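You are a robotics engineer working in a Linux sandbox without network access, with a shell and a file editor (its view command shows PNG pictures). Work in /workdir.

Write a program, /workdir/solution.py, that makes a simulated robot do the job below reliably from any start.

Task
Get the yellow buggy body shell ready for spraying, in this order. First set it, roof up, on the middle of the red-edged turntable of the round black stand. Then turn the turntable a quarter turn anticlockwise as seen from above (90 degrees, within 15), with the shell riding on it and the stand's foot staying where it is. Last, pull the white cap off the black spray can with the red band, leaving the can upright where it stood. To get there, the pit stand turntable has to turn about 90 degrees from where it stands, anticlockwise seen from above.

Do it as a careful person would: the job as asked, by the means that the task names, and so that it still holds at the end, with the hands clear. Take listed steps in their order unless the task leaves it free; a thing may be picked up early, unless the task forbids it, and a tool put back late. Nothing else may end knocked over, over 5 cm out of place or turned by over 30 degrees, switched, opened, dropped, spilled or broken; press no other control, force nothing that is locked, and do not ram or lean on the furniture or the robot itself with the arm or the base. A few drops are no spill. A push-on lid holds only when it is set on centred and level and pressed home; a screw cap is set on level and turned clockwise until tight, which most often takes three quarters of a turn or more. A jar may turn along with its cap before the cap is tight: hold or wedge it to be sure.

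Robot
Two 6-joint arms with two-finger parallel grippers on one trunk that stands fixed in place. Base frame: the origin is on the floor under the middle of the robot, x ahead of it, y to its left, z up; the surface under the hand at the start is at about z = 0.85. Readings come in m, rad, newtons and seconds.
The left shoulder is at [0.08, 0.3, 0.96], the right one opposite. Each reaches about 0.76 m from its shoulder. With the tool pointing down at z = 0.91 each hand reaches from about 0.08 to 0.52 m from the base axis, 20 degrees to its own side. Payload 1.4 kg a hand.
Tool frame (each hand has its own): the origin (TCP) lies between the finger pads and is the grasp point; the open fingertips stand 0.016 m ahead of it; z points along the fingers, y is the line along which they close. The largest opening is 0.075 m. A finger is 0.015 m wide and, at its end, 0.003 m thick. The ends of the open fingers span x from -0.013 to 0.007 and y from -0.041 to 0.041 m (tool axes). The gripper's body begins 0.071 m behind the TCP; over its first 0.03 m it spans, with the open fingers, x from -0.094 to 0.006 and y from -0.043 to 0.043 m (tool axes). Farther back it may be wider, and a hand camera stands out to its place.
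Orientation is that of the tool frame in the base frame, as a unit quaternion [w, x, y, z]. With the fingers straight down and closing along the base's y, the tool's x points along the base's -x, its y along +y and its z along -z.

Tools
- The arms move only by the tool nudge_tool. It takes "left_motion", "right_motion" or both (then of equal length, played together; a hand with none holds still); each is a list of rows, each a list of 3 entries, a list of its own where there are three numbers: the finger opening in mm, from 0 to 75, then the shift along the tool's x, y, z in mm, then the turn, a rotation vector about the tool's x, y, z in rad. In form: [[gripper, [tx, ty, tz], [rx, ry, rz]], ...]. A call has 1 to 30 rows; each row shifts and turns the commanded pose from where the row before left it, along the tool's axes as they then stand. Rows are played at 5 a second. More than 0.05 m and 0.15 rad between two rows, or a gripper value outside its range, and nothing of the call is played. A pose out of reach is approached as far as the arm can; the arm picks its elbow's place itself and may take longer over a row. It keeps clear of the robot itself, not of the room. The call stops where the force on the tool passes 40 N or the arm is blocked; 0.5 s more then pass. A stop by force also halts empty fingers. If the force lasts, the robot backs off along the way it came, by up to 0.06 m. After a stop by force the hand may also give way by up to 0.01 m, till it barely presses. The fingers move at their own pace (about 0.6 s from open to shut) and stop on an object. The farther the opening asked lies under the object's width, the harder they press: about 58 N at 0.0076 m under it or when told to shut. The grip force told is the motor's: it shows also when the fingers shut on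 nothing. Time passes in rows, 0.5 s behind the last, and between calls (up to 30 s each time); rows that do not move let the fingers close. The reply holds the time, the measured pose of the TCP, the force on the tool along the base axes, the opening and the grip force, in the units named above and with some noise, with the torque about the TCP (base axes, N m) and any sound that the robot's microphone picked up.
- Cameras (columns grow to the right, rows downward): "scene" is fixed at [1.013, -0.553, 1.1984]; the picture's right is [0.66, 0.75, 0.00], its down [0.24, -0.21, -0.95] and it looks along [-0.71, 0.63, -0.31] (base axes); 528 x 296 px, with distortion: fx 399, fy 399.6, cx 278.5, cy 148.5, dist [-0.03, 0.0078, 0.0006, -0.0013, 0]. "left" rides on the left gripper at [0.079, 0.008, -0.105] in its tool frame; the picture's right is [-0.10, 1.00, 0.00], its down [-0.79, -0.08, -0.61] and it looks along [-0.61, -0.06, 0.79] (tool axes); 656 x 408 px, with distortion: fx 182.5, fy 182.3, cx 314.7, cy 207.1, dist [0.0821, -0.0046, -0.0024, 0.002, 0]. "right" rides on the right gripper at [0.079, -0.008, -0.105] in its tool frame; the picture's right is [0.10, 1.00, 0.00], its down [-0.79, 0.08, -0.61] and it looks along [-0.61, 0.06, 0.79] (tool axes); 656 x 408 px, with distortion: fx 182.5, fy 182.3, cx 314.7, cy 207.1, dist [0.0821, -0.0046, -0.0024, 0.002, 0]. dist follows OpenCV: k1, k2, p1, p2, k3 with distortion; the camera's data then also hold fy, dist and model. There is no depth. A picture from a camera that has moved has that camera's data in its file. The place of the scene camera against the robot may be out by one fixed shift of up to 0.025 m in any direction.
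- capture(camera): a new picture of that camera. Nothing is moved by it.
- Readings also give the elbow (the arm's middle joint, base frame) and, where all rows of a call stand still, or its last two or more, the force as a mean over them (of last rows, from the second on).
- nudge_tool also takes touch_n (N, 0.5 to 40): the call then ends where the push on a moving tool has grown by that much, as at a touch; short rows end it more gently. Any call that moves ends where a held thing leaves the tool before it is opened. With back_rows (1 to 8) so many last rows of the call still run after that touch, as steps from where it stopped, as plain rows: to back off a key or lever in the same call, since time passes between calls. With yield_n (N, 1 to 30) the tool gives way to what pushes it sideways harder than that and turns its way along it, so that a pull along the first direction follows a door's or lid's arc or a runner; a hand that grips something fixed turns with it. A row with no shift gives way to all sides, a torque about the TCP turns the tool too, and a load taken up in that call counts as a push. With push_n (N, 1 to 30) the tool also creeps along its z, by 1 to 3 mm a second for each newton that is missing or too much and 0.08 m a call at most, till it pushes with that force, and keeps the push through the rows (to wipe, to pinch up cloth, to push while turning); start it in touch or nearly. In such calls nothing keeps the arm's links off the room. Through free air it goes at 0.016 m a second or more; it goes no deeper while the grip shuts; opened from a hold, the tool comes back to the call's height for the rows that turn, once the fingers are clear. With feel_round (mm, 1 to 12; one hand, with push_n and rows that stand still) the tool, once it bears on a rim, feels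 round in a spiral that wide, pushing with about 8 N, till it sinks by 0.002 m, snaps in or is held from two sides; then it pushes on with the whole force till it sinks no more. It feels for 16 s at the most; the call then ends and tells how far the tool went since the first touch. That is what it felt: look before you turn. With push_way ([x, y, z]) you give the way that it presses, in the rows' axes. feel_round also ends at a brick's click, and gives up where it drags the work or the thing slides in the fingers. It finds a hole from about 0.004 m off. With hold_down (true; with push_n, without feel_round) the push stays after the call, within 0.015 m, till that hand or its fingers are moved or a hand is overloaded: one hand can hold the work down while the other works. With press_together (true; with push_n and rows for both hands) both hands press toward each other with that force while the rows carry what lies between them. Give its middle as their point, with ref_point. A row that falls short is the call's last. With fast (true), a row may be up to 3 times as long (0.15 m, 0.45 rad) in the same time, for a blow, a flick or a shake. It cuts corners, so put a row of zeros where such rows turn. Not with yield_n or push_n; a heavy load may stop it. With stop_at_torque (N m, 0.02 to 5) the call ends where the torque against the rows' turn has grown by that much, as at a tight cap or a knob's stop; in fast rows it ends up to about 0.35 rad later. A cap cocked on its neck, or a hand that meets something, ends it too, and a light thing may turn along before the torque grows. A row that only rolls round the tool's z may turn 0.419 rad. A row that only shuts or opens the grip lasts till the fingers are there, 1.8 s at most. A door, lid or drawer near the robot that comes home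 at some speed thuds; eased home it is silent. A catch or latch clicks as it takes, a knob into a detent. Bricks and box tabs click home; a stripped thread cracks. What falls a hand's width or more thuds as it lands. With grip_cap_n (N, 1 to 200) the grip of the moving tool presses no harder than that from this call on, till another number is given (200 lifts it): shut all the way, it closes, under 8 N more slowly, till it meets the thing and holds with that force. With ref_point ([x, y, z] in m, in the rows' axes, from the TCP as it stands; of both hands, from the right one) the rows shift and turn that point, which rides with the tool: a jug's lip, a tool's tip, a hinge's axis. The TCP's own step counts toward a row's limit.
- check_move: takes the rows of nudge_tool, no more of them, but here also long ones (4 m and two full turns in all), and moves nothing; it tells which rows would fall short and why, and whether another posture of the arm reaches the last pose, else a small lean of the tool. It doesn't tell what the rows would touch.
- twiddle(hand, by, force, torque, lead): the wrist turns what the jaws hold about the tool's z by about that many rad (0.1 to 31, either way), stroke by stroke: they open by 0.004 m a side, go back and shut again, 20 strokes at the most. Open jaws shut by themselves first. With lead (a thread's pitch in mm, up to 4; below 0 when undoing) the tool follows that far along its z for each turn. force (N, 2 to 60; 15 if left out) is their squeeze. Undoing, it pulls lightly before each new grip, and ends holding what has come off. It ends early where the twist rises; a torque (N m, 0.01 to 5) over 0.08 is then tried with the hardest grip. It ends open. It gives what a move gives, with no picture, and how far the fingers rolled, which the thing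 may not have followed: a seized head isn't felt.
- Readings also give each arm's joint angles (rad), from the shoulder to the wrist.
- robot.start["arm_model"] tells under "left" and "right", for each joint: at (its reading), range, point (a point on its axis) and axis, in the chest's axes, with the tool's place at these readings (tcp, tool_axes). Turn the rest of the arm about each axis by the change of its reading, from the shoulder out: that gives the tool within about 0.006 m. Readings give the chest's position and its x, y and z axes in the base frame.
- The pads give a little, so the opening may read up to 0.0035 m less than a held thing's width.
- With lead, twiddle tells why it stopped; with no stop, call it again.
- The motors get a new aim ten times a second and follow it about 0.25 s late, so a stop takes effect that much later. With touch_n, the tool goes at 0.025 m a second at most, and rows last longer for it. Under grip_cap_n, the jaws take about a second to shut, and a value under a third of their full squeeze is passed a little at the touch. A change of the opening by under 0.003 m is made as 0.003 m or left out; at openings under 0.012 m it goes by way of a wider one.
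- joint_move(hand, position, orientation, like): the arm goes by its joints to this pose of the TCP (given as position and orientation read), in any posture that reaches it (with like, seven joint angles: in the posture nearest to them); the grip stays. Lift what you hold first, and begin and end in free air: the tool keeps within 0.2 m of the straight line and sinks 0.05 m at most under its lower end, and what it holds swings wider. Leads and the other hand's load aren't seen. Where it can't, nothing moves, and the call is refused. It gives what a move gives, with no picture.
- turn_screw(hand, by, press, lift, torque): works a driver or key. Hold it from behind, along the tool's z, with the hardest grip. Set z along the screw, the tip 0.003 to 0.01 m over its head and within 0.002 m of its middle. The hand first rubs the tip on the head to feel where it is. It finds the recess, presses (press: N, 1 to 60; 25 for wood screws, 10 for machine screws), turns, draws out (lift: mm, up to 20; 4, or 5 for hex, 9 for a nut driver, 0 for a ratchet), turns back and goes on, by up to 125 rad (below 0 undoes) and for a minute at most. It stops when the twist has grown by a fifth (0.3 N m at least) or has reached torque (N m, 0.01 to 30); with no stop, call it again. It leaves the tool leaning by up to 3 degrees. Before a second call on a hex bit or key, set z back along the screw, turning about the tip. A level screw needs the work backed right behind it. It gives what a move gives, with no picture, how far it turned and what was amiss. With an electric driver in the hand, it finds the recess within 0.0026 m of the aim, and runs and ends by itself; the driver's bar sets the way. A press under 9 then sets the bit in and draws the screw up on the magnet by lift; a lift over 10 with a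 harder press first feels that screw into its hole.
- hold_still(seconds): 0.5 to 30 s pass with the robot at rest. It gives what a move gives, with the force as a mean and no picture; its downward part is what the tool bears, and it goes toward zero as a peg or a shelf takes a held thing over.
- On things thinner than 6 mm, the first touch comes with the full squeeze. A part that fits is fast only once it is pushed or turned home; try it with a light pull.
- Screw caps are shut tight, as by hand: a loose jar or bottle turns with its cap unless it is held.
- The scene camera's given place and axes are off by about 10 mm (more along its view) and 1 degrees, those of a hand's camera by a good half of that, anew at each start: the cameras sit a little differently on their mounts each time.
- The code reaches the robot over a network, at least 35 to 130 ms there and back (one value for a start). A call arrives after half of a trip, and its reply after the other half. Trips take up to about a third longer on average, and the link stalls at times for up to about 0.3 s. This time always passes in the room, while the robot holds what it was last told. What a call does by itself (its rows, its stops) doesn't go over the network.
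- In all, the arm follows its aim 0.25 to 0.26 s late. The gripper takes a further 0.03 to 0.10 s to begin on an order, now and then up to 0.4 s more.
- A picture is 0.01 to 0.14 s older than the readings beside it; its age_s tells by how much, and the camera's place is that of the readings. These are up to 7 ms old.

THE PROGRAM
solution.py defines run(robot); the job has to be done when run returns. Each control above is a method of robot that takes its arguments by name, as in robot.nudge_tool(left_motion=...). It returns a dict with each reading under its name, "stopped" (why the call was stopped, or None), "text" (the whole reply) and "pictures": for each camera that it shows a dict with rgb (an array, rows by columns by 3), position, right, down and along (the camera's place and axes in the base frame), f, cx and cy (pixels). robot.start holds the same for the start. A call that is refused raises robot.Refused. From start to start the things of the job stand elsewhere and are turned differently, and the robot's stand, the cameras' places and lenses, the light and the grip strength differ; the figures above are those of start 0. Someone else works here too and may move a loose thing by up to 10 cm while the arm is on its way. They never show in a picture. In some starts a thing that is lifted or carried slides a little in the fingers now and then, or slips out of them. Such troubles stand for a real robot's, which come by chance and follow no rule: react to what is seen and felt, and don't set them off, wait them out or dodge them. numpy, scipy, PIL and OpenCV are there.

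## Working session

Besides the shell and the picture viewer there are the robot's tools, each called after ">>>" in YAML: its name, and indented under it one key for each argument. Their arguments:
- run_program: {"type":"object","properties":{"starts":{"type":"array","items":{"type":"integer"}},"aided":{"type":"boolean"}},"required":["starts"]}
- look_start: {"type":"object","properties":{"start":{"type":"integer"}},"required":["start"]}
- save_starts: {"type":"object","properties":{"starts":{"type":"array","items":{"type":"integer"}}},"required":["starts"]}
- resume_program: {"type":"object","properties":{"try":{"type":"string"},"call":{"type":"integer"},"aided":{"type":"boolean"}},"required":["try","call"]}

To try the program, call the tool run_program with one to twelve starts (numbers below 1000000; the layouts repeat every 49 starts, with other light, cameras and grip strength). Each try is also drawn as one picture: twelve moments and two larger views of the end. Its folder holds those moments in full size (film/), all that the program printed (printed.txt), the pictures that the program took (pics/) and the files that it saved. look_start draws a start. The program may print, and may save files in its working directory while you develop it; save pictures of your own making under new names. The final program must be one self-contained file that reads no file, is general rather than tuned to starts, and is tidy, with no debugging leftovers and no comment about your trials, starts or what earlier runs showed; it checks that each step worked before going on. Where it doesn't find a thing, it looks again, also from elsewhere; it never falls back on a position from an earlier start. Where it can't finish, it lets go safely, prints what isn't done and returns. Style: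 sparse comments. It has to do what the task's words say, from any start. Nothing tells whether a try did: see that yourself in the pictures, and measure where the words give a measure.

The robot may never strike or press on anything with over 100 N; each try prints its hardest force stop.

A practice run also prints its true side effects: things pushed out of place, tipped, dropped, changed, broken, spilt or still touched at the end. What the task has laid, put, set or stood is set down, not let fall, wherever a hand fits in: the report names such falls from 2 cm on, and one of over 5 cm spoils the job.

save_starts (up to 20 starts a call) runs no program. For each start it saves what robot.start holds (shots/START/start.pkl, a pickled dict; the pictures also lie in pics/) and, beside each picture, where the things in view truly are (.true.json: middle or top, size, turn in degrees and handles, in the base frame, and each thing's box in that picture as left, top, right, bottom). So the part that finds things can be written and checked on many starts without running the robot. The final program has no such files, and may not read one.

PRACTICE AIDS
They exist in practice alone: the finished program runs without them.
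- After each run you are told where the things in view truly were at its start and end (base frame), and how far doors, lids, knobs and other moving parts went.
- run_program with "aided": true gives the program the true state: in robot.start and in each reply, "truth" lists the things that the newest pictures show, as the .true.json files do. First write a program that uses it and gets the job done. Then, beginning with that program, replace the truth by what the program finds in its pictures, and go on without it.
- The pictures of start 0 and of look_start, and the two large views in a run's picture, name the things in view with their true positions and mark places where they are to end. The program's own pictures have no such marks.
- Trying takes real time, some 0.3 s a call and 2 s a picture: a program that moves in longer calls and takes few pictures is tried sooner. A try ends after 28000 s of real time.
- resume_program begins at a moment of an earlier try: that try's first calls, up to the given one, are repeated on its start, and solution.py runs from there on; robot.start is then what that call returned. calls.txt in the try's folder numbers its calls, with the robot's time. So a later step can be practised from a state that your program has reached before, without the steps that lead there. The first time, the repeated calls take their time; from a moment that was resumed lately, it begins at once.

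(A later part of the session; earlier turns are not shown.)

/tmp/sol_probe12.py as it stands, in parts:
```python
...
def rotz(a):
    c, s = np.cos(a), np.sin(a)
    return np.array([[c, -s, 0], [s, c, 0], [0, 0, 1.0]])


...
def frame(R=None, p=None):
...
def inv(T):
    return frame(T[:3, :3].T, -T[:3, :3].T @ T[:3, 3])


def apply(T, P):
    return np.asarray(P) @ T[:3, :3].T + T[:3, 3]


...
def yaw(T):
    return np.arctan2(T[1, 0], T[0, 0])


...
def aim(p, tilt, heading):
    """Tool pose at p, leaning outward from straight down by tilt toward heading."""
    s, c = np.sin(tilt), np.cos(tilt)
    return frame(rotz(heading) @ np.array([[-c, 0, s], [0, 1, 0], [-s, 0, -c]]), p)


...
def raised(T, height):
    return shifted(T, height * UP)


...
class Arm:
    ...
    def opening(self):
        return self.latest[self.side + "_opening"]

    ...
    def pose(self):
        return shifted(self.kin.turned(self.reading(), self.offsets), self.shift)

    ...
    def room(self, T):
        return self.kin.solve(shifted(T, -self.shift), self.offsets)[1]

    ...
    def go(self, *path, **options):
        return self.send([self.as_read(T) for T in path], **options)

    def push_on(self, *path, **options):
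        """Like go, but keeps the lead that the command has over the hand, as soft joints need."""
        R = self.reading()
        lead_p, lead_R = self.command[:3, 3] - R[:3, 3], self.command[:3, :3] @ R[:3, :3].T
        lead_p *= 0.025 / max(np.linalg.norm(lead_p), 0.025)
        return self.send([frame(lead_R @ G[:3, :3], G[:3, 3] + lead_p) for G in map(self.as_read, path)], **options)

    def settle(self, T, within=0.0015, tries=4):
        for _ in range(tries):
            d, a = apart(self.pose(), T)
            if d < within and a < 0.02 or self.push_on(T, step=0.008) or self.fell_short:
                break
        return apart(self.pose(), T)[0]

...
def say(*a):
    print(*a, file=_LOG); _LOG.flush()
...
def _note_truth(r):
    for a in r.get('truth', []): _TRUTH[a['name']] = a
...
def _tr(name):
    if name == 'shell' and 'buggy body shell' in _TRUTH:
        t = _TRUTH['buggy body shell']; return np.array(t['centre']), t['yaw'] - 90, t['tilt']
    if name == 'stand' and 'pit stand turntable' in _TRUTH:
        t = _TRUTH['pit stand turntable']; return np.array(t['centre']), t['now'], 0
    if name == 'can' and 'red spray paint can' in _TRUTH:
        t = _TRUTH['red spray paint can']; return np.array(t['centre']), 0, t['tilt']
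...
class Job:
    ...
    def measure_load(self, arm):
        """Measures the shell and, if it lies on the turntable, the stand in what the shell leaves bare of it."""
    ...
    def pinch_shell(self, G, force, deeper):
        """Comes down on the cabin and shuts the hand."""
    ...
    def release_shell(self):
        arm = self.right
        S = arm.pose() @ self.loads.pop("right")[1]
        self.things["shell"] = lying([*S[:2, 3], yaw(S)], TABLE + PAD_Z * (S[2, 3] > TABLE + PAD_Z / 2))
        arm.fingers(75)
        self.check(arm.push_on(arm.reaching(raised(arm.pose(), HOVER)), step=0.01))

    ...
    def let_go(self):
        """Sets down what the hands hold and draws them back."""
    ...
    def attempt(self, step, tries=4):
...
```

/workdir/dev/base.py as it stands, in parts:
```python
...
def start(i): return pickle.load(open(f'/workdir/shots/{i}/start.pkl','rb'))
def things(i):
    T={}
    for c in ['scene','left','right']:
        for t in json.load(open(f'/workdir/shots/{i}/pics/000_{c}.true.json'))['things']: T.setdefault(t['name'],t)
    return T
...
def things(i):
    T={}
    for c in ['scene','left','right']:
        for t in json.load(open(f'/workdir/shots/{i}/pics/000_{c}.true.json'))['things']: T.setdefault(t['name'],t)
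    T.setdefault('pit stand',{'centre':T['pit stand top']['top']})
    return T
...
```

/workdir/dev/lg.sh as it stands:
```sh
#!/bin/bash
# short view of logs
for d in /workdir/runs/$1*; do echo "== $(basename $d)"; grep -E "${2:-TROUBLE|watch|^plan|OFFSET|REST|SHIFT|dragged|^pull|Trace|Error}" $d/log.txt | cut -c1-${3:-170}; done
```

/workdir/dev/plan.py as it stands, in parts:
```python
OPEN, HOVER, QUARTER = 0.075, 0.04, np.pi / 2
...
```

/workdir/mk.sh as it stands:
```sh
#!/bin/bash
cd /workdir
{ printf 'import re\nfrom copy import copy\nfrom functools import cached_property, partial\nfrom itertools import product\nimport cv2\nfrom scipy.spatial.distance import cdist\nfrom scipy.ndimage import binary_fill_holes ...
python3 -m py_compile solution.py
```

```bash
cd /workdir && dev/lg.sh 047 'CARRY|pinched' 230 | sed -E 's/right t//; s/lead.*op/op/' | awk 'length>0' | grep -vE "moved \[ *-?[0-9]\. +-?[0-9]\. +-?1?[0-9]\.\]" | cut -c1-230
```

```text
== 047_start49
pinched dz -2.2  49.9 p [ 0.548  -0.2521  0.8903] op 0.0455 
CARRY 51.9 moved [-1. -1. 76.] head [-66. -66.] tilt [50. 50.] op 0.0455 0.0455 q [0.31 0.78 0.   1.18 1.03 2.44 1.4 ] [0.31 0.78 0.   0.89 1.32 2.44 1.4 ] 
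CARRY 53.8 moved [-13.   9.  -1.] head [-66. -35.] tilt [50. 51.] op 0.0455 0.0323 q [0.31 0.78 0.   0.89 1.32 2.44 1.4 ] [0.29 0.37 0.   1.58 0.55 2.23 0.69] stopped in row 7 (
== 047_start75
pinched dz -3.5  47.4 p [ 0.5654 -0.3151  0.889 ] op 0.0453 
CARRY 49.3 moved [-4. -0. 57.] head [-66. -66.] tilt [55. 54.] op 0.0453 0.0453 q [0.18 0.71 0.   1.35 0.74 2.48 1.19] [0.18 0.7  0.   1.15 1.   2.48 1.19] 
CARRY 55.3 moved [14. 50. 15.] head [-66.  75.] tilt [54. 52.] op 0.0453 0.0451 q [0.18 0.7  0.   1.15 1.   2.48 1.19] [-0.13  0.84  0.    0.81  1.26  0.68 -1.37] 
CARRY 57.7 moved [ 42. 167.   6.] head [75. 50.] tilt [52. 56.] op 0.0451 0.0442 q [-0.13  0.84  0.    0.81  1.26  0.68 -1.37] [ 0.24  0.68  0.    1.2   0.39  1.08 -0.41] 
== 047_start83
pinched dz -3.7  48.5 p [ 0.558  -0.3123  0.8888] op 0.0446 
CARRY 50.4 moved [ 1. -1. 71.] head [-72. -72.] tilt [53. 53.] op 0.0446 0.0446 q [0.18 0.82 0.   1.17 0.96 2.49 1.36] [0.18 0.81 0.   0.89 1.24 2.49 1.35] 
CARRY 56.6 moved [ 7. 54.  2.] head [-72.  72.] tilt [53. 51.] op 0.0446 0.0446 q [0.18 0.81 0.   0.89 1.24 2.49 1.35] [-0.12  0.9   0.    0.71  1.33  0.7  -1.27] 
CARRY 59.0 moved [ 46. 162.   2.] head [72. 49.] tilt [51. 53.] op 0.0446 0.0446 q [-0.12  0.9   0.    0.71  1.33  0.7  -1.27] [ 0.24  0.75  0.    1.06  0.51  1.07 -0.39] 
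== 047_start85
pinched dz -2.9  47.4 p [ 0.4834 -0.2797  0.8896] op 0.0457 
CARRY 49.4 moved [-3. -0. 62.] head [-61. -61.] tilt [49. 48.] op 0.0457 0.0457 q [0.27 0.5  0.   1.68 0.75 2.4  1.23] [0.27 0.45 0.   1.49 1.02 2.4  1.23] 
CARRY 55.0 moved [28. 78. 12.] head [-61.  69.] tilt [48. 49.] op 0.0457 0.0455 q [0.27 0.45 0.   1.49 1.02 2.4  1.23] [ 0.02  0.44  0.    1.48  0.82  0.8  -1.02] 
CARRY 57.4 moved [ 64. 154.  -2.] head [69. 52.] tilt [49. 48.] op 0.0455 0.0455 q [ 0.02  0.44  0.    1.48  0.82  0.8  -1.02] [ 0.37  0.66  0.    1.2   0.51  1.18 -0.38] 
== 047_start88
pinched dz -3.1  112.0 p [ 0.4077 -0.3728  0.8894] op 0.0451 
CARRY 114.0 moved [-2.  0. 67.] head [-68. -68.] tilt [43. 42.] op 0.0451 0.0451 q [0.02 0.22 0.   2.04 0.58 2.26 1.09] [0.02 0.14 0.   1.84 0.87 2.26 1.09] 
CARRY 117.3 moved [12. 39. -1.] head [-68. -34.] tilt [42. 42.] op 0.0451 0.014 q [0.02 0.14 0.   1.84 0.87 2.26 1.09] [ 0.05 -0.02  0.    2.05  0.5   1.99  0.5 ] stopped in row 8 (
pinched dz -4.4  186.1 p [ 0.427  -0.3427  0.8881] op 0.0448 
CARRY 188.1 moved [-2. -1. 66.] head [-42. -42.] tilt [52. 51.] op 0.0448 0.0448 q [0.11 0.08 0.   2.33 0.02 2.2  0.6 ] [ 0.11 -0.03  0.    2.14  0.34  2.2   0.6 ] 
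CARRY 193.2 moved [ 33. 127.  10.] head [-42.  70.] tilt [51. 52.] op 0.0448 0.0448 q [ 0.11 -0.03  0.    2.14  0.34  2.2   0.6 ] [-0.03  0.29  0.    1.7   0.77  0.72 -1.07] 
CARRY 195.6 moved [ 56. 160.  -4.] head [70. 51.] tilt [52. 52.] op 0.0448 0.0448 q [-0.03  0.29  0.    1.7   0.77  0.72 -1.07] [ 0.4   0.43  0.    1.6   0.28  1.18 -0.3 ] 
== 047_start90
pinched dz -5.6  58.3 p [ 0.6395 -0.3239  0.8869] op 0.0456 
CARRY 60.3 moved [-1.  0. 81.] head [-58. -58.] tilt [57. 57.] op 0.0456 0.0455 q [0.14 0.94 0.   1.01 0.64 2.43 0.9 ] [0.14 0.91 0.   0.73 0.91 2.43 0.9 ] 
CARRY 66.1 moved [-76.  67.  -2.] head [-58.  69.] tilt [57. 58.] op 0.0455 0.0445 q [0.14 0.91 0.   0.73 0.91 2.43 0.9 ] [-0.14  0.63  0.    1.22  0.88  0.61 -1.16] 
CARRY 68.5 moved [ 62. 157.  -2.] head [69. 50.] tilt [58. 59.] op 0.0445 0.0445 q [-0.14  0.63  0.    1.22  0.88  0.61 -1.16] [ 0.22  0.69  0.    1.23  0.3   1.03 -0.4 ] 
```

View /workdir/runs/047_start49/film.png

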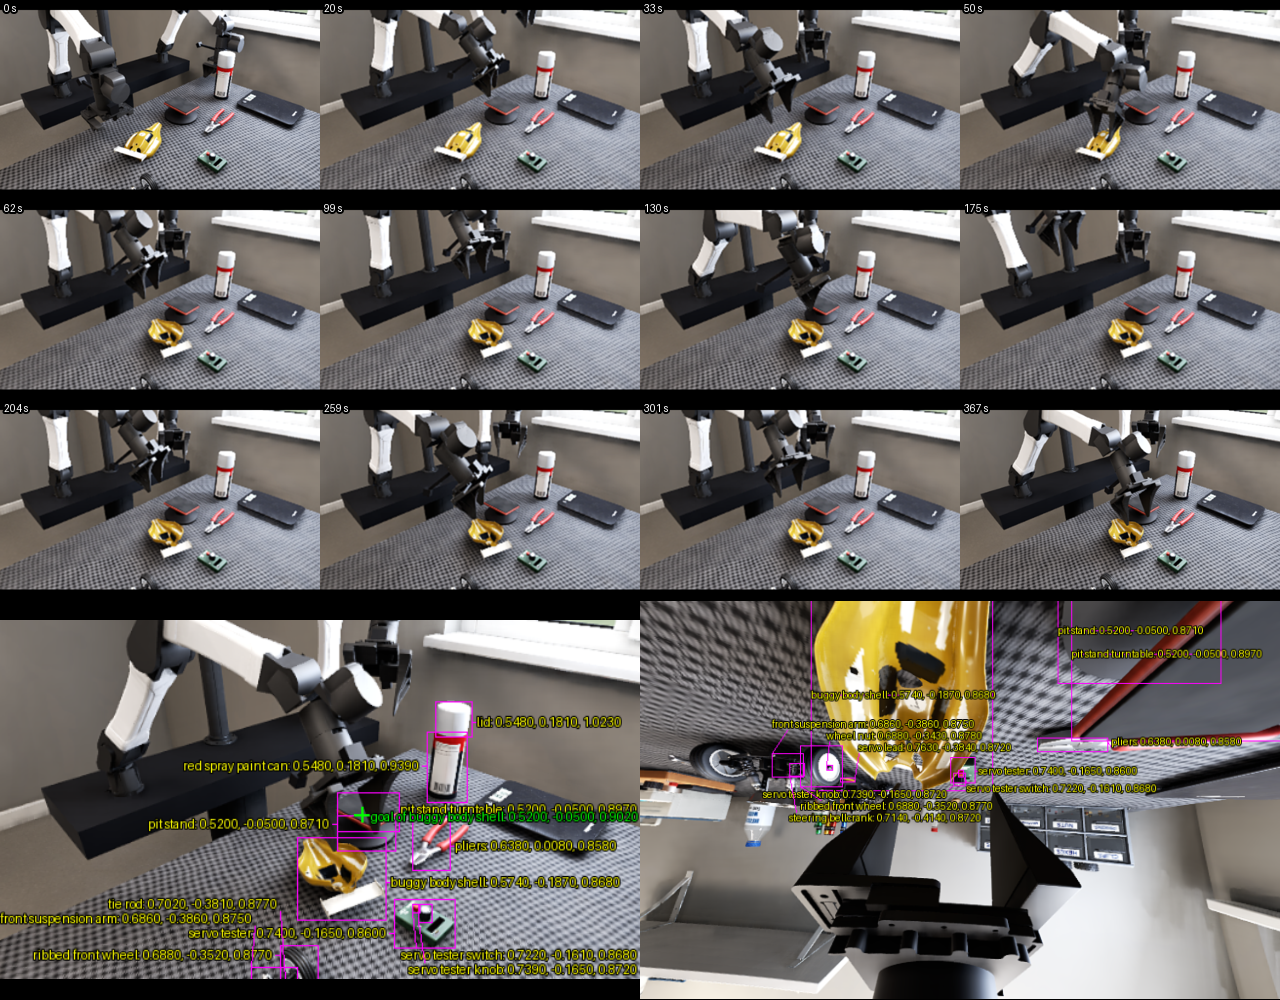

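```bash
cd /workdir && grep -n " 51.9 s\| 53.8 s" runs/047_start49/calls.txt; grep -n " 50.4 s\| 56.6 s" runs/047_start83/calls.txt; cat > solution.py <<'E'
import numpy as np
from scipy.spatial.transform import Rotation
def run(robot):
    r = robot.start; z = [0, 0, 0]; out = []
    w, x, y, zz = r['right_orientation']; up = Rotation.from_quat([x, y, zz, w]).inv().apply([0, 0, 1])
    r = robot.nudge_tool(right_motion=[[0, z, z]] * 3)
    for k in range(14):
        r = robot.nudge_tool(right_motion=[[0, z, (up * 0.12 * (-1) ** k).tolist()]] * 10)
        out.append((r['time_s'], r['right_opening']))
        if r['stopped']: out.append(r['stopped'][:20]); break
    print(robot.start['right_opening'], out)
E
```

```text
28:28 51.9 s nudge_tool
29:29 53.8 s nudge_tool
27:27 50.4 s nudge_tool
28:28 56.6 s nudge_tool
```

>>> resume_program:
  try: "047_start49"
  call: 28

```text
start 49: the program ran to its end; ended at 55 s after 2 calls; force stops 0; side effects: shell tipped; shell was dropped, not set down; picture: runs/048_start49/film.png
truly, at the start (base frame, m): buggy body shell middle [0.542, -0.24, 0.872], turned -157.0 degrees; pit stand top top [0.52, -0.05, 0.902], turned -90.0 degrees; pit stand turntable middle [0.52, -0.05, 0.897], turned to -0.0 degrees (shut 0.0, open 360.0); red spray paint can middle [0.548, 0.181, 0.939], turned -96.0 degrees; lid middle [0.548, 0.181, 1.023], turned -96.0 degrees; pit stand middle [0.52, -0.05, 0.871], turned -90.0 degrees; kitchen scale tare button middle [0.654, 0.185, 0.869], slid to -0.0 (shut 0.0, open 0.002); ribbed front wheel middle [0.688, -0.352, 0.877], turned -3.0 degrees; front suspension arm middle [0.686, -0.386, 0.875], turned to -0.1 degrees (shut -2.0, open 11.0); tie rod middle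 [0.702, -0.381, 0.877], slid to -0.0 (shut -0.007, open 0.007); front suspension arm middle [0.688, -0.463, 0.875], turned to -0.1 degrees (shut -2.0, open 11.0); steering knuckle middle [0.69, -0.49, 0.877], turned to -0.0 degrees (shut -25.0, open 25.0); kitchen scale middle [0.74, 0.24, 0.859], turned -90.0 degrees; tie rod middle [0.705, -0.468, 0.877], slid to -0.0 (shut -0.007, open 0.007); servo tester switch middle [0.722, -0.161, 0.868], slid to 0.0 (shut 0.0, open 0.008); ribbed front wheel middle [0.69, -0.5, 0.877], turned 0.0 degrees
truly, at the end (base frame, m): buggy body shell middle [0.584, -0.172, 0.869], turned 70.0 degrees; pit stand top top [0.52, -0.05, 0.902], turned -90.0 degrees; pit stand turntable middle [0.52, -0.05, 0.897], turned to -0.0 degrees (shut 0.0, open 360.0); red spray paint can middle [0.548, 0.181, 0.939], turned -96.0 degrees; ribbed front wheel middle [0.688, -0.352, 0.877], turned -3.0 degrees; lid middle [0.548, 0.181, 1.023], turned -96.0 degrees; front suspension arm middle [0.686, -0.386, 0.875], turned to -0.1 degrees (shut -2.0, open 11.0); servo tester switch middle [0.722, -0.161, 0.868], slid to 0.0 (shut 0.0, open 0.008); tie rod middle [0.702, -0.381, 0.877], slid to -0.0 (shut -0.007, open 0.007); pit stand middle [0.52, -0.05, 0.871], turned -90.0 degrees; servo tester knob middle [0.739, -0.165, 0.872], turned to -0.0 degrees (shut -70.0, open 70.0); servo tester middle [0.74, -0.165, 0.86], turned -90.0 degrees; servo lead middle [0.763, -0.384, 0.872]; front suspension arm middle [0.688, -0.463, 0.875], turned to -0.1 degrees (shut -2.0, open 11.0); pliers middle [0.638, 0.008, 0.858], turned -84.0 degrees; steering knuckle middle [0.69, -0.49, 0.877], turned to -0.0 degrees (shut -25.0, open 25.0)
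truly, parts that move: pit stand turntable turns from 0 (shut) to 360 (open) degrees: -0 at the start, -0 to -0 on the way, -0 at the end; kitchen scale tare button slides from 0 (shut) to 2 (open) mm: -0 at the start, -0 to -0 on the way, -0 at the end; front suspension arm turns from -2 (shut) to 11 (open) degrees: -0.1 at the start, -0.1 to -0.1 on the way, -0.1 at the end; tie rod slides from -7 (shut) to 7 (open) mm: -0 at the start, -0 to -0 on the way, -0 at the end; front suspension arm turns from -2 (shut) to 11 (open) degrees: -0.1 at the start, -0.1 to -0.1 on the way, -0.1 at the end; steering knuckle turns from -25 (shut) to 25 (open) degrees: -0 at the start, -0 to -0 on the way, -0 at the end; servo tester switch slides from 0 (shut) to 8 (open) mm: 0 at the start, 0 to 0 on the way, 0 at the end; servo tester knob turns from -70 (shut) to 70 (open) degrees: -0 at the start, -0 to -0 on the way, -0 at the end
0.0455 [(55.1, 0.0276), 'stopped in row 6 (ri']
```

>>> resume_program:
  try: "047_start83"
  call: 27

```text
start 83: the program ran to its end; ended at 87 s after 15 calls; force stops 0; side effects: shell is still touched; picture: runs/049_start83/film.png
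truly, at the start (base frame, m): buggy body shell middle [0.559, -0.302, 0.872], turned -161.0 degrees; pit stand top top [0.62, -0.1, 0.902], turned -90.0 degrees; pit stand turntable middle [0.62, -0.1, 0.897], turned to -0.0 degrees (shut 0.0, open 360.0); red spray paint can middle [0.535, 0.159, 0.939], turned -69.0 degrees; lid middle [0.535, 0.159, 1.023], turned -69.0 degrees; pit stand middle [0.62, -0.1, 0.871], turned -90.0 degrees; kitchen scale tare button middle [0.754, 0.135, 0.869], slid to -0.0 (shut 0.0, open 0.002); ribbed front wheel middle [0.788, -0.402, 0.877], turned -3.0 degrees; front suspension arm middle [0.786, -0.436, 0.875], turned to -0.1 degrees (shut -2.0, open 11.0); pliers middle [0.738, -0.042, 0.858], turned -84.0 degrees; servo tester switch middle [0.822, -0.211, 0.868], slid to 0.0 (shut 0.0, open 0.008); front suspension arm middle [0.788, -0.513, 0.875], turned to -0.1 degrees (shut -2.0, open 11.0)
truly, at the end (base frame, m): buggy body shell middle [0.556, -0.303, 0.944], turned -161.0 degrees; pit stand top top [0.62, -0.1, 0.902], turned -90.0 degrees; pit stand turntable middle [0.62, -0.1, 0.897], turned to -0.0 degrees (shut 0.0, open 360.0); red spray paint can middle [0.535, 0.159, 0.939], turned -69.0 degrees; lid middle [0.535, 0.159, 1.023], turned -69.0 degrees; pit stand middle [0.62, -0.1, 0.871], turned -90.0 degrees; ribbed front wheel middle [0.788, -0.402, 0.877], turned -3.0 degrees; front suspension arm middle [0.786, -0.436, 0.875], turned to -0.1 degrees (shut -2.0, open 11.0); servo tester switch middle [0.822, -0.211, 0.868], slid to 0.0 (shut 0.0, open 0.008); pliers middle [0.738, -0.042, 0.858], turned -84.0 degrees; steering bellcrank middle [0.814, -0.464, 0.872], turned to -0.0 degrees (shut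 -25.0, open 25.0); servo tester knob middle [0.839, -0.215, 0.872], turned to -0.0 degrees (shut -70.0, open 70.0); servo tester middle [0.84, -0.215, 0.86], turned -90.0 degrees; servo lead middle [0.863, -0.434, 0.872]; battery strap middle [0.895, -0.471, 0.885], turned to -0.0 degrees (shut 0.0, open 115.0); model buggy middle [0.895, -0.471, 0.893], turned -88.0 degrees
truly, parts that move: pit stand turntable turns from 0 (shut) to 360 (open) degrees: -0 at the start, -0 to -0 on the way, -0 at the end; kitchen scale tare button slides from 0 (shut) to 2 (open) mm: -0 at the start, -0 to -0 on the way, -0 at the end; front suspension arm turns from -2 (shut) to 11 (open) degrees: -0.1 at the start, -0.1 to -0.1 on the way, -0.1 at the end; servo tester switch slides from 0 (shut) to 8 (open) mm: 0 at the start, 0 to 0 on the way, 0 at the end; front suspension arm turns from -2 (shut) to 11 (open) degrees: -0.1 at the start, -0.1 to -0.1 on the way, -0.1 at the end; servo tester knob turns from -70 (shut) to 70 (open) degrees: -0 at the start, -0 to -0 on the way, -0 at the end; front suspension arm turns from -2 (shut) to 11 (open) degrees: -0.1 at the start, -0.1 to -0.1 on the way, -0.1 at the end; tie rod slides from -7 (shut) to 7 (open) mm: -0 at the start, -0 to -0 on the way, -0 at the end
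0.0446 [(54.1, 0.0446), (56.8, 0.0446), (59.3, 0.0444), (61.9, 0.0444), (64.4, 0.0444), (67.1, 0.0444), (69.6, 0.0444), (72.2, 0.0444), (74.7, 0.0444), (77.3, 0.0444), (79.8, 0.0444), (82.4, 0.0444), (84.9, 0.0435), (87.5, 0.0435)]
```

```bash
cd /workdir && cat > solution.py <<'E'
import numpy as np
from scipy.spatial.transform import Rotation
def run(robot):
    r = robot.start; z = [0, 0, 0]
    w, x, y, zz = r['right_orientation']; up = Rotation.from_quat([x, y, zz, w]).inv().apply([0, 0, 1])
    for k in range(10):
        c = robot.capture(camera='right'); t = [a for a in c['truth'] if 'shell' in a['name']]
        print(k, r['time_s'], np.round(r['right_position'], 4), r['right_opening'], r['right_force'], r['right_finger_force'], t and (t[0]['centre'], t[0]['yaw'], t[0]['tilt']), r['stopped'] if k else '')
        if k in (0, 3, 4, 5, 6): robot.capture(camera='scene')
        if k and r['stopped']: break
        r = robot.nudge_tool(right_motion=[[0, z, (up * 0.12).tolist()]])
E
```

```text
(no output)
```

>>> resume_program:
  try: "047_start49"
  call: 28
  aided: true

```text
start 49: the program ran to its end; ended at 62 s after 25 calls; force stops 0; side effects: shell is still touched; picture: runs/050_start49/film.png
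truly, at the start (base frame, m): buggy body shell middle [0.542, -0.24, 0.872], turned -157.0 degrees; pit stand top top [0.52, -0.05, 0.902], turned -90.0 degrees; pit stand turntable middle [0.52, -0.05, 0.897], turned to -0.0 degrees (shut 0.0, open 360.0); red spray paint can middle [0.548, 0.181, 0.939], turned -96.0 degrees; lid middle [0.548, 0.181, 1.023], turned -96.0 degrees; pit stand middle [0.52, -0.05, 0.871], turned -90.0 degrees; kitchen scale tare button middle [0.654, 0.185, 0.869], slid to -0.0 (shut 0.0, open 0.002); ribbed front wheel middle [0.688, -0.352, 0.877], turned -3.0 degrees; front suspension arm middle [0.686, -0.386, 0.875], turned to -0.1 degrees (shut -2.0, open 11.0); tie rod middle [0.702, -0.381, 0.877], slid to -0.0 (shut -0.007, open 0.007); front suspension arm middle [0.688, -0.463, 0.875], turned to -0.1 degrees (shut -2.0, open 11.0); steering knuckle middle [0.69, -0.49, 0.877], turned to -0.0 degrees (shut -25.0, open 25.0); kitchen scale middle [0.74, 0.24, 0.859], turned -90.0 degrees; tie rod middle [0.705, -0.468, 0.877], slid to -0.0 (shut -0.007, open 0.007); servo tester switch middle [0.722, -0.161, 0.868], slid to 0.0 (shut 0.0, open 0.008); ribbed front wheel middle [0.69, -0.5, 0.877], turned 0.0 degrees
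truly, at the end (base frame, m): buggy body shell middle [0.533, -0.249, 0.938], turned -88.0 degrees; pit stand top top [0.52, -0.05, 0.902], turned -90.0 degrees; pit stand turntable middle [0.52, -0.05, 0.897], turned to -0.0 degrees (shut 0.0, open 360.0); red spray paint can middle [0.548, 0.181, 0.939], turned -96.0 degrees; ribbed front wheel middle [0.688, -0.352, 0.877], turned -3.0 degrees; lid middle [0.548, 0.181, 1.023], turned -96.0 degrees; front suspension arm middle [0.686, -0.386, 0.875], turned to -0.1 degrees (shut -2.0, open 11.0); servo tester switch middle [0.722, -0.161, 0.868], slid to 0.0 (shut 0.0, open 0.008); tie rod middle [0.702, -0.381, 0.877], slid to -0.0 (shut -0.007, open 0.007); pit stand middle [0.52, -0.05, 0.871], turned -90.0 degrees; servo tester knob middle [0.739, -0.165, 0.872], turned to -0.0 degrees (shut -70.0, open 70.0); servo tester middle [0.74, -0.165, 0.86], turned -90.0 degrees; front suspension arm middle [0.688, -0.463, 0.875], turned to -0.1 degrees (shut -2.0, open 11.0); tie rod middle [0.705, -0.468, 0.877], slid to -0.0 (shut -0.007, open 0.007); pliers middle [0.638, 0.008, 0.858], turned -84.0 degrees; steering knuckle middle [0.69, -0.49, 0.877], turned to -0.0 degrees (shut -25.0, open 25.0)
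truly, parts that move: pit stand turntable turns from 0 (shut) to 360 (open) degrees: -0 at the start, -0 to -0 on the way, -0 at the end; kitchen scale tare button slides from 0 (shut) to 2 (open) mm: -0 at the start, -0 to -0 on the way, -0 at the end; front suspension arm turns from -2 (shut) to 11 (open) degrees: -0.1 at the start, -0.1 to -0.1 on the way, -0.1 at the end; tie rod slides from -7 (shut) to 7 (open) mm: -0 at the start, -0 to -0 on the way, -0 at the end; front suspension arm turns from -2 (shut) to 11 (open) degrees: -0.1 at the start, -0.1 to -0.1 on the way, -0.1 at the end; steering knuckle turns from -25 (shut) to 25 (open) degrees: -0 at the start, -0 to -0 on the way, -0 at the end; servo tester switch slides from 0 (shut) to 8 (open) mm: 0 at the start, 0 to 0 on the way, 0 at the end; servo tester knob turns from -70 (shut) to 70 (open) degrees: -0 at the start, -0 to -0 on the way, -0 at the end
0 51.9 [ 0.5473 -0.2491  0.972 ] 0.0455 [-6.1, -3.0, -2.3] 8.8 ([0.542, -0.241, 0.949], -157.0, 1) 
1 52.9 [ 0.5482 -0.2473  0.964 ] 0.0454 [8.2, 4.9, 0.9] 8.9 ([0.541, -0.238, 0.94], -150.0, 1) None
2 53.9 [ 0.5477 -0.2472  0.9654] 0.0454 [8.5, 4.3, 1.1] 8.3 ([0.539, -0.239, 0.941], -143.0, 1) None
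3 54.8 [ 0.5474 -0.2477  0.9653] 0.0454 [-1.7, -0.1, -1.6] 9.0 ([0.538, -0.24, 0.941], -136.0, 1) None
4 56.4 [ 0.5466 -0.2475  0.966 ] 0.0428 [5.2, 2.5, 1.2] 12.0 ([0.536, -0.241, 0.939], -128.0, 6) None
5 57.4 [ 0.5466 -0.2483  0.9653] 0.0428 [7.2, 3.0, 0.9] 11.4 ([0.535, -0.243, 0.938], -122.0, 6) None
6 58.3 [ 0.5466 -0.2475  0.9652] 0.0428 [-0.1, 0.6, -0.3] 11.9 ([0.534, -0.243, 0.938], -115.0, 6) None
7 59.4 [ 0.5467 -0.2476  0.9652] 0.0428 [7.9, 2.7, 1.3] 12.3 ([0.534, -0.244, 0.937], -108.0, 7) None
8 60.2 [ 0.547  -0.2479  0.9653] 0.0428 [4.0, 1.5, -0.6] 11.4 ([0.533, -0.246, 0.938], -101.0, 7) None
9 61.1 [ 0.5465 -0.2476  0.9647] 0.0428 [4.0, 1.3, -0.5] 11.6 ([0.532, -0.247, 0.937], -94.0, 8) None
```

```bash
cd /workdir && sed -n 49,100p dev/things.py; cat dev/hand.py | head -30
```

```text
# Shell, in mm: place along it (nose first), half width and height of the hull, the same of the spine and cabin.
SHELL = np.array([
    [103.5, 98, 80, 60, 45, 32, 15, 0, -20, -40, -55, -68, -76],
    [9.9, 13.9, 17.4, 23.5, 30.5, 39.5, 47.4, 49.1, 49.1, 48.4, 43.8, 35.2, 30.2],
    [3.3, 6.1, 8.2, 9.3, 11.5, 14.1, 19.1, 22.5, 21.3, 18.4, 17.0, 16.0, 16.1],
    [4.8, 7.6, 11.5, 13.7, 16.3, 19.6, 22.3, 22.1, 22.2, 22.5, 21.5, 18.4, 16.4],
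    [6.4, 8.4, 11.8, 14.5, 17.2, 22.5, 32.2, 41.6, 45.1, 39.9, 32.5, 26.8, 25.5]]).T / 1000
SIDE_WINDOW = np.array([[-32, 16.1, 41.5], [5.5, 14.5, 37.6], [9.4, 22.6, 26.8], [-28.2, 24.9, 26.9]]) / 1000
WINDSCREEN = np.array([[5.1, 11.2, 38.2], [5.1, -11.2, 38.2], [24.9, -15.6, 26.3], [24.9, 15.6, 26.3]]) / 1000
ROUNDEL = np.array([[10.9 * np.cos(a) - 17.2, 10.9 * np.sin(a), 42.9 - 0.7 * np.cos(a)] for a in np.arange(8) * np.pi / 4]) / 1000
WING_BLADE = np.array([[x, y, z + d] for x, z in ((-76.5, 27.8), (-102.6, 36.5)) for y in (-43.2, 43.2) for d in (-0.6, 0.6)]) / 1000
WING_END = np.array([[x, y, z] for x, span in ((-79.5, (25.2, 34.1)), (-103.5, (27.6, 43))) for y in (42, 43.2) for z in span]) / 1000
WING = [WING_BLADE, WING_END, WING_END * [1, -1, 1]]
WING_RIMS = np.vstack([np.linspace(P[i], P[i + k], 24) for P in WING for k in (1, 2, 4) for i in range(8) if not i & k])


def shell_skin():
    rows = np.arange(len(SHELL))
    fine = np.column_stack([np.interp(np.arange(4 * rows[-1] + 1) / 4, rows, c) for c in SHELL.T])
    a = np.linspace(0, np.pi, 25)
    return np.array([np.stack([fine[:, :1] + 0 * a, fine[:, 1 + 2 * k, None] * np.sign(np.cos(a)) * abs(np.cos(a)) ** e,
                               fine[:, 2 + 2 * k, None] * abs(np.sin(a)) ** e], -1) for k, e in enumerate((0.574, 0.523))])


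def shell_marks():
    """Points on the rims of windows and roundel, each with the rim's direction, its mark's middle and the way that it faces."""
    rims = []
    for mark in (SIDE_WINDOW, SIDE_WINDOW * [1, -1, 1], WINDSCREEN, ROUNDEL):
        facing = unit(np.cross(mark[2] - mark[0], mark[3] - mark[1]))
        places = [0.5] if mark is ROUNDEL else [0.25, 0.5, 0.75]
        for a, b in zip(mark, np.roll(mark, -1, 0)):
            rims += [[a + (b - a) * u, b - a, mark.mean(0), facing * np.sign(facing[2])] for u in places]
    return np.array(rims).transpose(1, 0, 2)


SKIN, MARKS = shell_skin(), shell_marks()
SHELL_RIM, OPEN_TAIL = SKIN[0, :, ::24].reshape(-1, 3), SKIN[:, -1].reshape(-1, 3)
HULL, COARSE_HULL = ([SKIN[k, i:i + stride + 1:4, ::thin].reshape(-1, 3) for k in (0, 1) for i in range(0, SKIN.shape[1] - 1, stride)]
                     for stride, thin in ((4, 1), (12, 3)))


def shell_overlap(sight, S, seen):
    """Share of agreement between the yellow patch and the shell's outline at pose S."""
    C = inv(S) @ sight.pose
    body = paint(sight.view, COARSE_HULL, C)[::2, ::2] > 0
    shown = paint(sight.view, WING + [OPEN_TAIL] * int(C[0, 3] < -0.09), C)[::2, ::2] + sight.hidden[::2, ::2] == 0
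    return (seen & body & shown).sum() / max((seen & (shown | ~body) | body & shown).sum(), 1)


def yellow_patches(sight):
    """Yellow patches, largest first, with the stripes and windows in them filled: each without and with its glare."""
    shown = sight.hidden == 0
FINGER = np.array([[6.5, 1.7, 16.0], [5.1, 7.7, -11.0], [6.1, 22.9, -50.6], [7.6, 22.2, -57.2],
                   [0.5, 1.0, 17.3], [-7.3, 0.0, 12.6], [-38.9, 1.6, -23.0]]) / 1000
FINGER_EDGES = [(0, 1, 5, 1), (1, 2, 14, 1), (2, 3, 3, 1), (4, 5, 3, -1), (5, 6, 12, -1)]
FINGER_ROOT = np.array([[8, 0, -70], [8, 25, -70], [-70, 0, -62], [-70, 25, -66]]) / 1000


def box(x, y, z):
    return np.array([[a, b, c] for a in x for b in y for c in z], float)


def hand_parts(opening):
    """Convex pieces of a gripper, in its tool frame."""
    finger = np.vstack([FINGER, FINGER_ROOT]) + [0, opening / 2, 0]
    rail = box((-0.094, 0.008), (-0.055, 0.055), (-0.059, -0.1))
    motor = box((-0.08, -0.008), (-0.036, 0.036), (-0.1, -0.17))
    return [finger, finger * [1, -1, 1], rail, motor]


def paint(view, parts, pose, mask=None, zoom=1):
    if mask is None:
        mask = np.zeros(view.size[::-1] * zoom, np.uint8)
    for P in parts:
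        px = (view.project(P, pose) + 0.5) * zoom - 0.5
        cv2.fillConvexPoly(mask, cv2.convexHull(np.round(px * 8).astype(np.int32)), 1, shift=3)
    return mask


def finger_outline(view, opening, mount):
    P, D = [], []
    for s in (1, -1):
```

```bash
cd /workdir && cat > /tmp/var.py <<'E'
import numpy as np
from scipy.spatial.transform import Rotation
def run(robot):
    r = robot.start; z = [0, 0, 0]
    w, x, y, zz = r['right_orientation']; up = Rotation.from_quat([x, y, zz, w]).inv().apply([0, 0, 1])
    r = robot.nudge_tool(right_motion=[[0, z, z]] * 5, grip_cap_n=FORCE); out = [(r['right_opening'], r['right_finger_force'])]
    for k in range(6):
        r = robot.nudge_tool(right_motion=[[0, z, (up * 1.2 / N * (-1) ** k).tolist()]] * N)
        out.append((r['right_opening'], r['right_finger_force']))
        if r['stopped']: out.append(r['stopped'][:20]); break
    print(out)
E
(echo "FORCE, N = 30, 10"; cat /tmp/var.py) > solution.py
```

```text
(no output)
```

>>> resume_program:
  try: "047_start49"
  call: 28

```text
start 49: the program ran to its end; ended at 70 s after 7 calls; force stops 0; side effects: shell tipped; shell was dropped, not set down; picture: runs/051_start49/film.png
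truly, at the start (base frame, m): buggy body shell middle [0.542, -0.24, 0.872], turned -157.0 degrees; pit stand top top [0.52, -0.05, 0.902], turned -90.0 degrees; pit stand turntable middle [0.52, -0.05, 0.897], turned to -0.0 degrees (shut 0.0, open 360.0); red spray paint can middle [0.548, 0.181, 0.939], turned -96.0 degrees; lid middle [0.548, 0.181, 1.023], turned -96.0 degrees; pit stand middle [0.52, -0.05, 0.871], turned -90.0 degrees; kitchen scale tare button middle [0.654, 0.185, 0.869], slid to -0.0 (shut 0.0, open 0.002); ribbed front wheel middle [0.688, -0.352, 0.877], turned -3.0 degrees; front suspension arm middle [0.686, -0.386, 0.875], turned to -0.1 degrees (shut -2.0, open 11.0); tie rod middle [0.702, -0.381, 0.877], slid to -0.0 (shut -0.007, open 0.007); front suspension arm middle [0.688, -0.463, 0.875], turned to -0.1 degrees (shut -2.0, open 11.0); steering knuckle middle [0.69, -0.49, 0.877], turned to -0.0 degrees (shut -25.0, open 25.0); kitchen scale middle [0.74, 0.24, 0.859], turned -90.0 degrees; tie rod middle [0.705, -0.468, 0.877], slid to -0.0 (shut -0.007, open 0.007); servo tester switch middle [0.722, -0.161, 0.868], slid to 0.0 (shut 0.0, open 0.008); ribbed front wheel middle [0.69, -0.5, 0.877], turned 0.0 degrees
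truly, at the end (base frame, m): buggy body shell middle [0.592, -0.188, 0.868], turned 56.0 degrees; pit stand top top [0.52, -0.05, 0.902], turned -90.0 degrees; pit stand turntable middle [0.52, -0.05, 0.897], turned to 0.0 degrees (shut 0.0, open 360.0); red spray paint can middle [0.548, 0.181, 0.939], turned -96.0 degrees; ribbed front wheel middle [0.688, -0.352, 0.877], turned -3.0 degrees; lid middle [0.548, 0.181, 1.023], turned -96.0 degrees; front suspension arm middle [0.686, -0.386, 0.875], turned to -0.1 degrees (shut -2.0, open 11.0); tie rod middle [0.702, -0.381, 0.877], slid to -0.0 (shut -0.007, open 0.007); servo tester switch middle [0.722, -0.161, 0.868], slid to 0.0 (shut 0.0, open 0.008); pit stand middle [0.52, -0.05, 0.871], turned -90.0 degrees; servo tester knob middle [0.739, -0.165, 0.872], turned to -0.0 degrees (shut -70.0, open 70.0); servo tester middle [0.74, -0.165, 0.86], turned -90.0 degrees; front suspension arm middle [0.688, -0.463, 0.875], turned to -0.1 degrees (shut -2.0, open 11.0); servo lead middle [0.763, -0.384, 0.872]; pliers middle [0.638, 0.008, 0.858], turned -84.0 degrees; steering knuckle middle [0.69, -0.49, 0.877], turned to -0.0 degrees (shut -25.0, open 25.0)
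truly, parts that move: pit stand turntable turns from 0 (shut) to 360 (open) degrees: -0 at the start, -0 to -0 on the way, 0 at the end; kitchen scale tare button slides from 0 (shut) to 2 (open) mm: -0 at the start, -0 to -0 on the way, -0 at the end; front suspension arm turns from -2 (shut) to 11 (open) degrees: -0.1 at the start, -0.1 to -0.1 on the way, -0.1 at the end; tie rod slides from -7 (shut) to 7 (open) mm: -0 at the start, -0 to -0 on the way, -0 at the end; front suspension arm turns from -2 (shut) to 11 (open) degrees: -0.1 at the start, -0.1 to -0.1 on the way, -0.1 at the end; steering knuckle turns from -25 (shut) to 25 (open) degrees: -0 at the start, -0 to -0 on the way, -0 at the end; servo tester switch slides from 0 (shut) to 8 (open) mm: 0 at the start, 0 to 0 on the way, 0 at the end; servo tester knob turns from -70 (shut) to 70 (open) degrees: -0 at the start, -0 to -0 on the way, -0 at the end
[(0.0406, 26.8), (0.0405, 26.2), (0.0399, 27.8), (0.0399, 28.2), (0.0399, 27.2), (0.0399, 27.5), (0.0043, 0.0), 'stopped in row 10 (r']
```

```bash
cd /workdir && (echo "FORCE, N = 14, 30"; cat /tmp/var.py) > solution.py
```

```text
(no output)
```

>>> resume_program:
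  try: "047_start49"
  call: 28

```text
start 49: the program ran to its end; ended at 93 s after 7 calls; force stops 0; side effects: shell is still touched; picture: runs/052_start49/film.png
truly, at the start (base frame, m): buggy body shell middle [0.542, -0.24, 0.872], turned -157.0 degrees; pit stand top top [0.52, -0.05, 0.902], turned -90.0 degrees; pit stand turntable middle [0.52, -0.05, 0.897], turned to -0.0 degrees (shut 0.0, open 360.0); red spray paint can middle [0.548, 0.181, 0.939], turned -96.0 degrees; lid middle [0.548, 0.181, 1.023], turned -96.0 degrees; pit stand middle [0.52, -0.05, 0.871], turned -90.0 degrees; kitchen scale tare button middle [0.654, 0.185, 0.869], slid to -0.0 (shut 0.0, open 0.002); ribbed front wheel middle [0.688, -0.352, 0.877], turned -3.0 degrees; front suspension arm middle [0.686, -0.386, 0.875], turned to -0.1 degrees (shut -2.0, open 11.0); tie rod middle [0.702, -0.381, 0.877], slid to -0.0 (shut -0.007, open 0.007); front suspension arm middle [0.688, -0.463, 0.875], turned to -0.1 degrees (shut -2.0, open 11.0); steering knuckle middle [0.69, -0.49, 0.877], turned to -0.0 degrees (shut -25.0, open 25.0); kitchen scale middle [0.74, 0.24, 0.859], turned -90.0 degrees; tie rod middle [0.705, -0.468, 0.877], slid to -0.0 (shut -0.007, open 0.007); servo tester switch middle [0.722, -0.161, 0.868], slid to 0.0 (shut 0.0, open 0.008); ribbed front wheel middle [0.69, -0.5, 0.877], turned 0.0 degrees
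truly, at the end (base frame, m): buggy body shell middle [0.54, -0.241, 0.946], turned -157.0 degrees; pit stand top top [0.52, -0.05, 0.902], turned -90.0 degrees; pit stand turntable middle [0.52, -0.05, 0.897], turned to -0.0 degrees (shut 0.0, open 360.0); red spray paint can middle [0.548, 0.181, 0.939], turned -96.0 degrees; ribbed front wheel middle [0.688, -0.352, 0.877], turned -3.0 degrees; lid middle [0.548, 0.181, 1.023], turned -96.0 degrees; front suspension arm middle [0.686, -0.386, 0.875], turned to -0.1 degrees (shut -2.0, open 11.0); tie rod middle [0.702, -0.381, 0.877], slid to -0.0 (shut -0.007, open 0.007); servo tester switch middle [0.722, -0.161, 0.868], slid to 0.0 (shut 0.0, open 0.008); pit stand middle [0.52, -0.05, 0.871], turned -90.0 degrees; servo tester knob middle [0.739, -0.165, 0.872], turned to -0.0 degrees (shut -70.0, open 70.0); servo tester middle [0.74, -0.165, 0.86], turned -90.0 degrees; front suspension arm middle [0.688, -0.463, 0.875], turned to -0.1 degrees (shut -2.0, open 11.0); servo lead middle [0.763, -0.384, 0.872]; pliers middle [0.638, 0.008, 0.858], turned -84.0 degrees; ribbed front wheel middle [0.69, -0.5, 0.877], turned 0.0 degrees
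truly, parts that move: pit stand turntable turns from 0 (shut) to 360 (open) degrees: -0 at the start, -0 to -0 on the way, -0 at the end; kitchen scale tare button slides from 0 (shut) to 2 (open) mm: -0 at the start, -0 to -0 on the way, -0 at the end; front suspension arm turns from -2 (shut) to 11 (open) degrees: -0.1 at the start, -0.1 to -0.1 on the way, -0.1 at the end; tie rod slides from -7 (shut) to 7 (open) mm: -0 at the start, -0 to -0 on the way, -0 at the end; front suspension arm turns from -2 (shut) to 11 (open) degrees: -0.1 at the start, -0.1 to -0.1 on the way, -0.1 at the end; steering knuckle turns from -25 (shut) to 25 (open) degrees: -0 at the start, -0 to -0 on the way, -0 at the end; servo tester switch slides from 0 (shut) to 8 (open) mm: 0 at the start, 0 to 0 on the way, 0 at the end; servo tester knob turns from -70 (shut) to 70 (open) degrees: -0 at the start, -0 to -0 on the way, -0 at the end
[(0.0455, 8.7), (0.0428, 11.7), (0.0427, 11.3), (0.0427, 11.1), (0.0427, 10.9), (0.0423, 9.2), (0.0423, 9.5)]
```

```bash
cd /workdir && (echo "FORCE, N = 7, 10"; cat /tmp/var.py) > solution.py
```

```text
(no output)
```

>>> resume_program:
  try: "047_start49"
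  call: 28

```text
start 49: the program ran to its end; ended at 62 s after 4 calls; force stops 0; side effects: shell was dropped, not set down; picture: runs/053_start49/film.png
truly, at the start (base frame, m): buggy body shell middle [0.542, -0.24, 0.872], turned -157.0 degrees; pit stand top top [0.52, -0.05, 0.902], turned -90.0 degrees; pit stand turntable middle [0.52, -0.05, 0.897], turned to -0.0 degrees (shut 0.0, open 360.0); red spray paint can middle [0.548, 0.181, 0.939], turned -96.0 degrees; lid middle [0.548, 0.181, 1.023], turned -96.0 degrees; pit stand middle [0.52, -0.05, 0.871], turned -90.0 degrees; kitchen scale tare button middle [0.654, 0.185, 0.869], slid to -0.0 (shut 0.0, open 0.002); ribbed front wheel middle [0.688, -0.352, 0.877], turned -3.0 degrees; front suspension arm middle [0.686, -0.386, 0.875], turned to -0.1 degrees (shut -2.0, open 11.0); tie rod middle [0.702, -0.381, 0.877], slid to -0.0 (shut -0.007, open 0.007); front suspension arm middle [0.688, -0.463, 0.875], turned to -0.1 degrees (shut -2.0, open 11.0); steering knuckle middle [0.69, -0.49, 0.877], turned to -0.0 degrees (shut -25.0, open 25.0); kitchen scale middle [0.74, 0.24, 0.859], turned -90.0 degrees; tie rod middle [0.705, -0.468, 0.877], slid to -0.0 (shut -0.007, open 0.007); servo tester switch middle [0.722, -0.161, 0.868], slid to 0.0 (shut 0.0, open 0.008); ribbed front wheel middle [0.69, -0.5, 0.877], turned 0.0 degrees
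truly, at the end (base frame, m): buggy body shell middle [0.534, -0.257, 0.872], turned -88.0 degrees; pit stand top top [0.52, -0.05, 0.902], turned -90.0 degrees; pit stand turntable middle [0.52, -0.05, 0.897], turned to -0.0 degrees (shut 0.0, open 360.0); red spray paint can middle [0.548, 0.181, 0.939], turned -96.0 degrees; ribbed front wheel middle [0.688, -0.352, 0.877], turned -3.0 degrees; lid middle [0.548, 0.181, 1.023], turned -96.0 degrees; front suspension arm middle [0.686, -0.386, 0.875], turned to -0.1 degrees (shut -2.0, open 11.0); servo tester switch middle [0.722, -0.161, 0.868], slid to 0.0 (shut 0.0, open 0.008); tie rod middle [0.702, -0.381, 0.877], slid to -0.0 (shut -0.007, open 0.007); pit stand middle [0.52, -0.05, 0.871], turned -90.0 degrees; servo tester knob middle [0.739, -0.165, 0.872], turned to -0.0 degrees (shut -70.0, open 70.0); servo tester middle [0.74, -0.165, 0.86], turned -90.0 degrees; steering bellcrank middle [0.714, -0.414, 0.872], turned to -0.0 degrees (shut -25.0, open 25.0); front suspension arm middle [0.688, -0.463, 0.875], turned to -0.1 degrees (shut -2.0, open 11.0); tie rod middle [0.705, -0.468, 0.877], slid to -0.0 (shut -0.007, open 0.007); pliers middle [0.638, 0.008, 0.858], turned -84.0 degrees
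truly, parts that move: pit stand turntable turns from 0 (shut) to 360 (open) degrees: -0 at the start, -0 to -0 on the way, -0 at the end; kitchen scale tare button slides from 0 (shut) to 2 (open) mm: -0 at the start, -0 to -0 on the way, -0 at the end; front suspension arm turns from -2 (shut) to 11 (open) degrees: -0.1 at the start, -0.1 to -0.1 on the way, -0.1 at the end; tie rod slides from -7 (shut) to 7 (open) mm: -0 at the start, -0 to -0 on the way, -0 at the end; front suspension arm turns from -2 (shut) to 11 (open) degrees: -0.1 at the start, -0.1 to -0.1 on the way, -0.1 at the end; steering knuckle turns from -25 (shut) to 25 (open) degrees: -0 at the start, -0 to -0 on the way, -0 at the end; servo tester switch slides from 0 (shut) to 8 (open) mm: 0 at the start, 0 to 0 on the way, 0 at the end; servo tester knob turns from -70 (shut) to 70 (open) degrees: -0 at the start, -0 to -0 on the way, -0 at the end
[(0.0455, 8.7), (0.0447, 6.5), (0.0447, 6.9), (0.0196, 0.1), 'stopped in row 10 (r']
```

```bash
cd /workdir && cat > dev/probe14.py <<'E'
TRIALS = [(-12, 2, .85, 14), (-12, 8, .85, 14), (-24, 2, .85, 14), (-2, 2, .85, 14), (-12, 2, .5, 14), (-12, 2, 1.05, 14), (-12, 2, .85, 8), (-24, 8, .85, 14)] * 3
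def run(robot):
    job = Job(robot); arm = job.right; job.attempt(job.survey); job.measure_load(arm)
    home = job.things['shell']; end = np.pi * (np.cos(yaw(home)) < 0); res = {}
    for x, deep, tilt, force in TRIALS:
        try:
            S = job.things['shell']; H = frame(p=[x / 1000, 0, 0.0425]) @ aim(np.zeros(3), tilt, end)
            if arm.room(raised(S @ H, HOVER)) < 0: res.setdefault((x, deep, tilt, force), []).append('reach'); continue
            job.pinch_shell(S @ H, force, deep / 1000)
            G, held = arm.pose(), job.loads['right'][1]; dz = (G - S @ H)[2, 3]; ops = [arm.opening()]
            stopped = arm.push_on(raised(G, 0.022), step=0.012); ops.append(arm.opening())
            for turn in (0, 2.0, 0, 2.0, 0):
                if not stopped:
                    stopped = arm.go(raised(home @ frame(rotz(turn)) @ inv(held), 0.025), step=0.03, turn=0.12); ops.append(arm.opening())
            _note_truth(robot.capture(camera='scene'))
            res.setdefault((x, deep, tilt, force), []).append(f"dz{1000 * dz:.0f} {1000 * ops[0]:.1f} " + ' '.join(f'{1000 * (b - a):.1f}' if abs(b - a) > 2e-4 else '.' for a, b in zip(ops, ops[1:])) + (' DROP' if stopped else f" t{_tr('shell')[2]}"))
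            if not stopped: arm.settle(raised(home @ inv(held), 0.001), tries=3)
            job.release_shell()
            if stopped: job.measure_load(arm)
        except Failed as e:
            say('TROUBLE', e); job.let_go()
            try: job.measure_load(arm)
            except Failed: break
    for k, v in res.items(): print(k, ' | '.join(v))
E
./mk.sh job probe14
```

```text
(no output)
```

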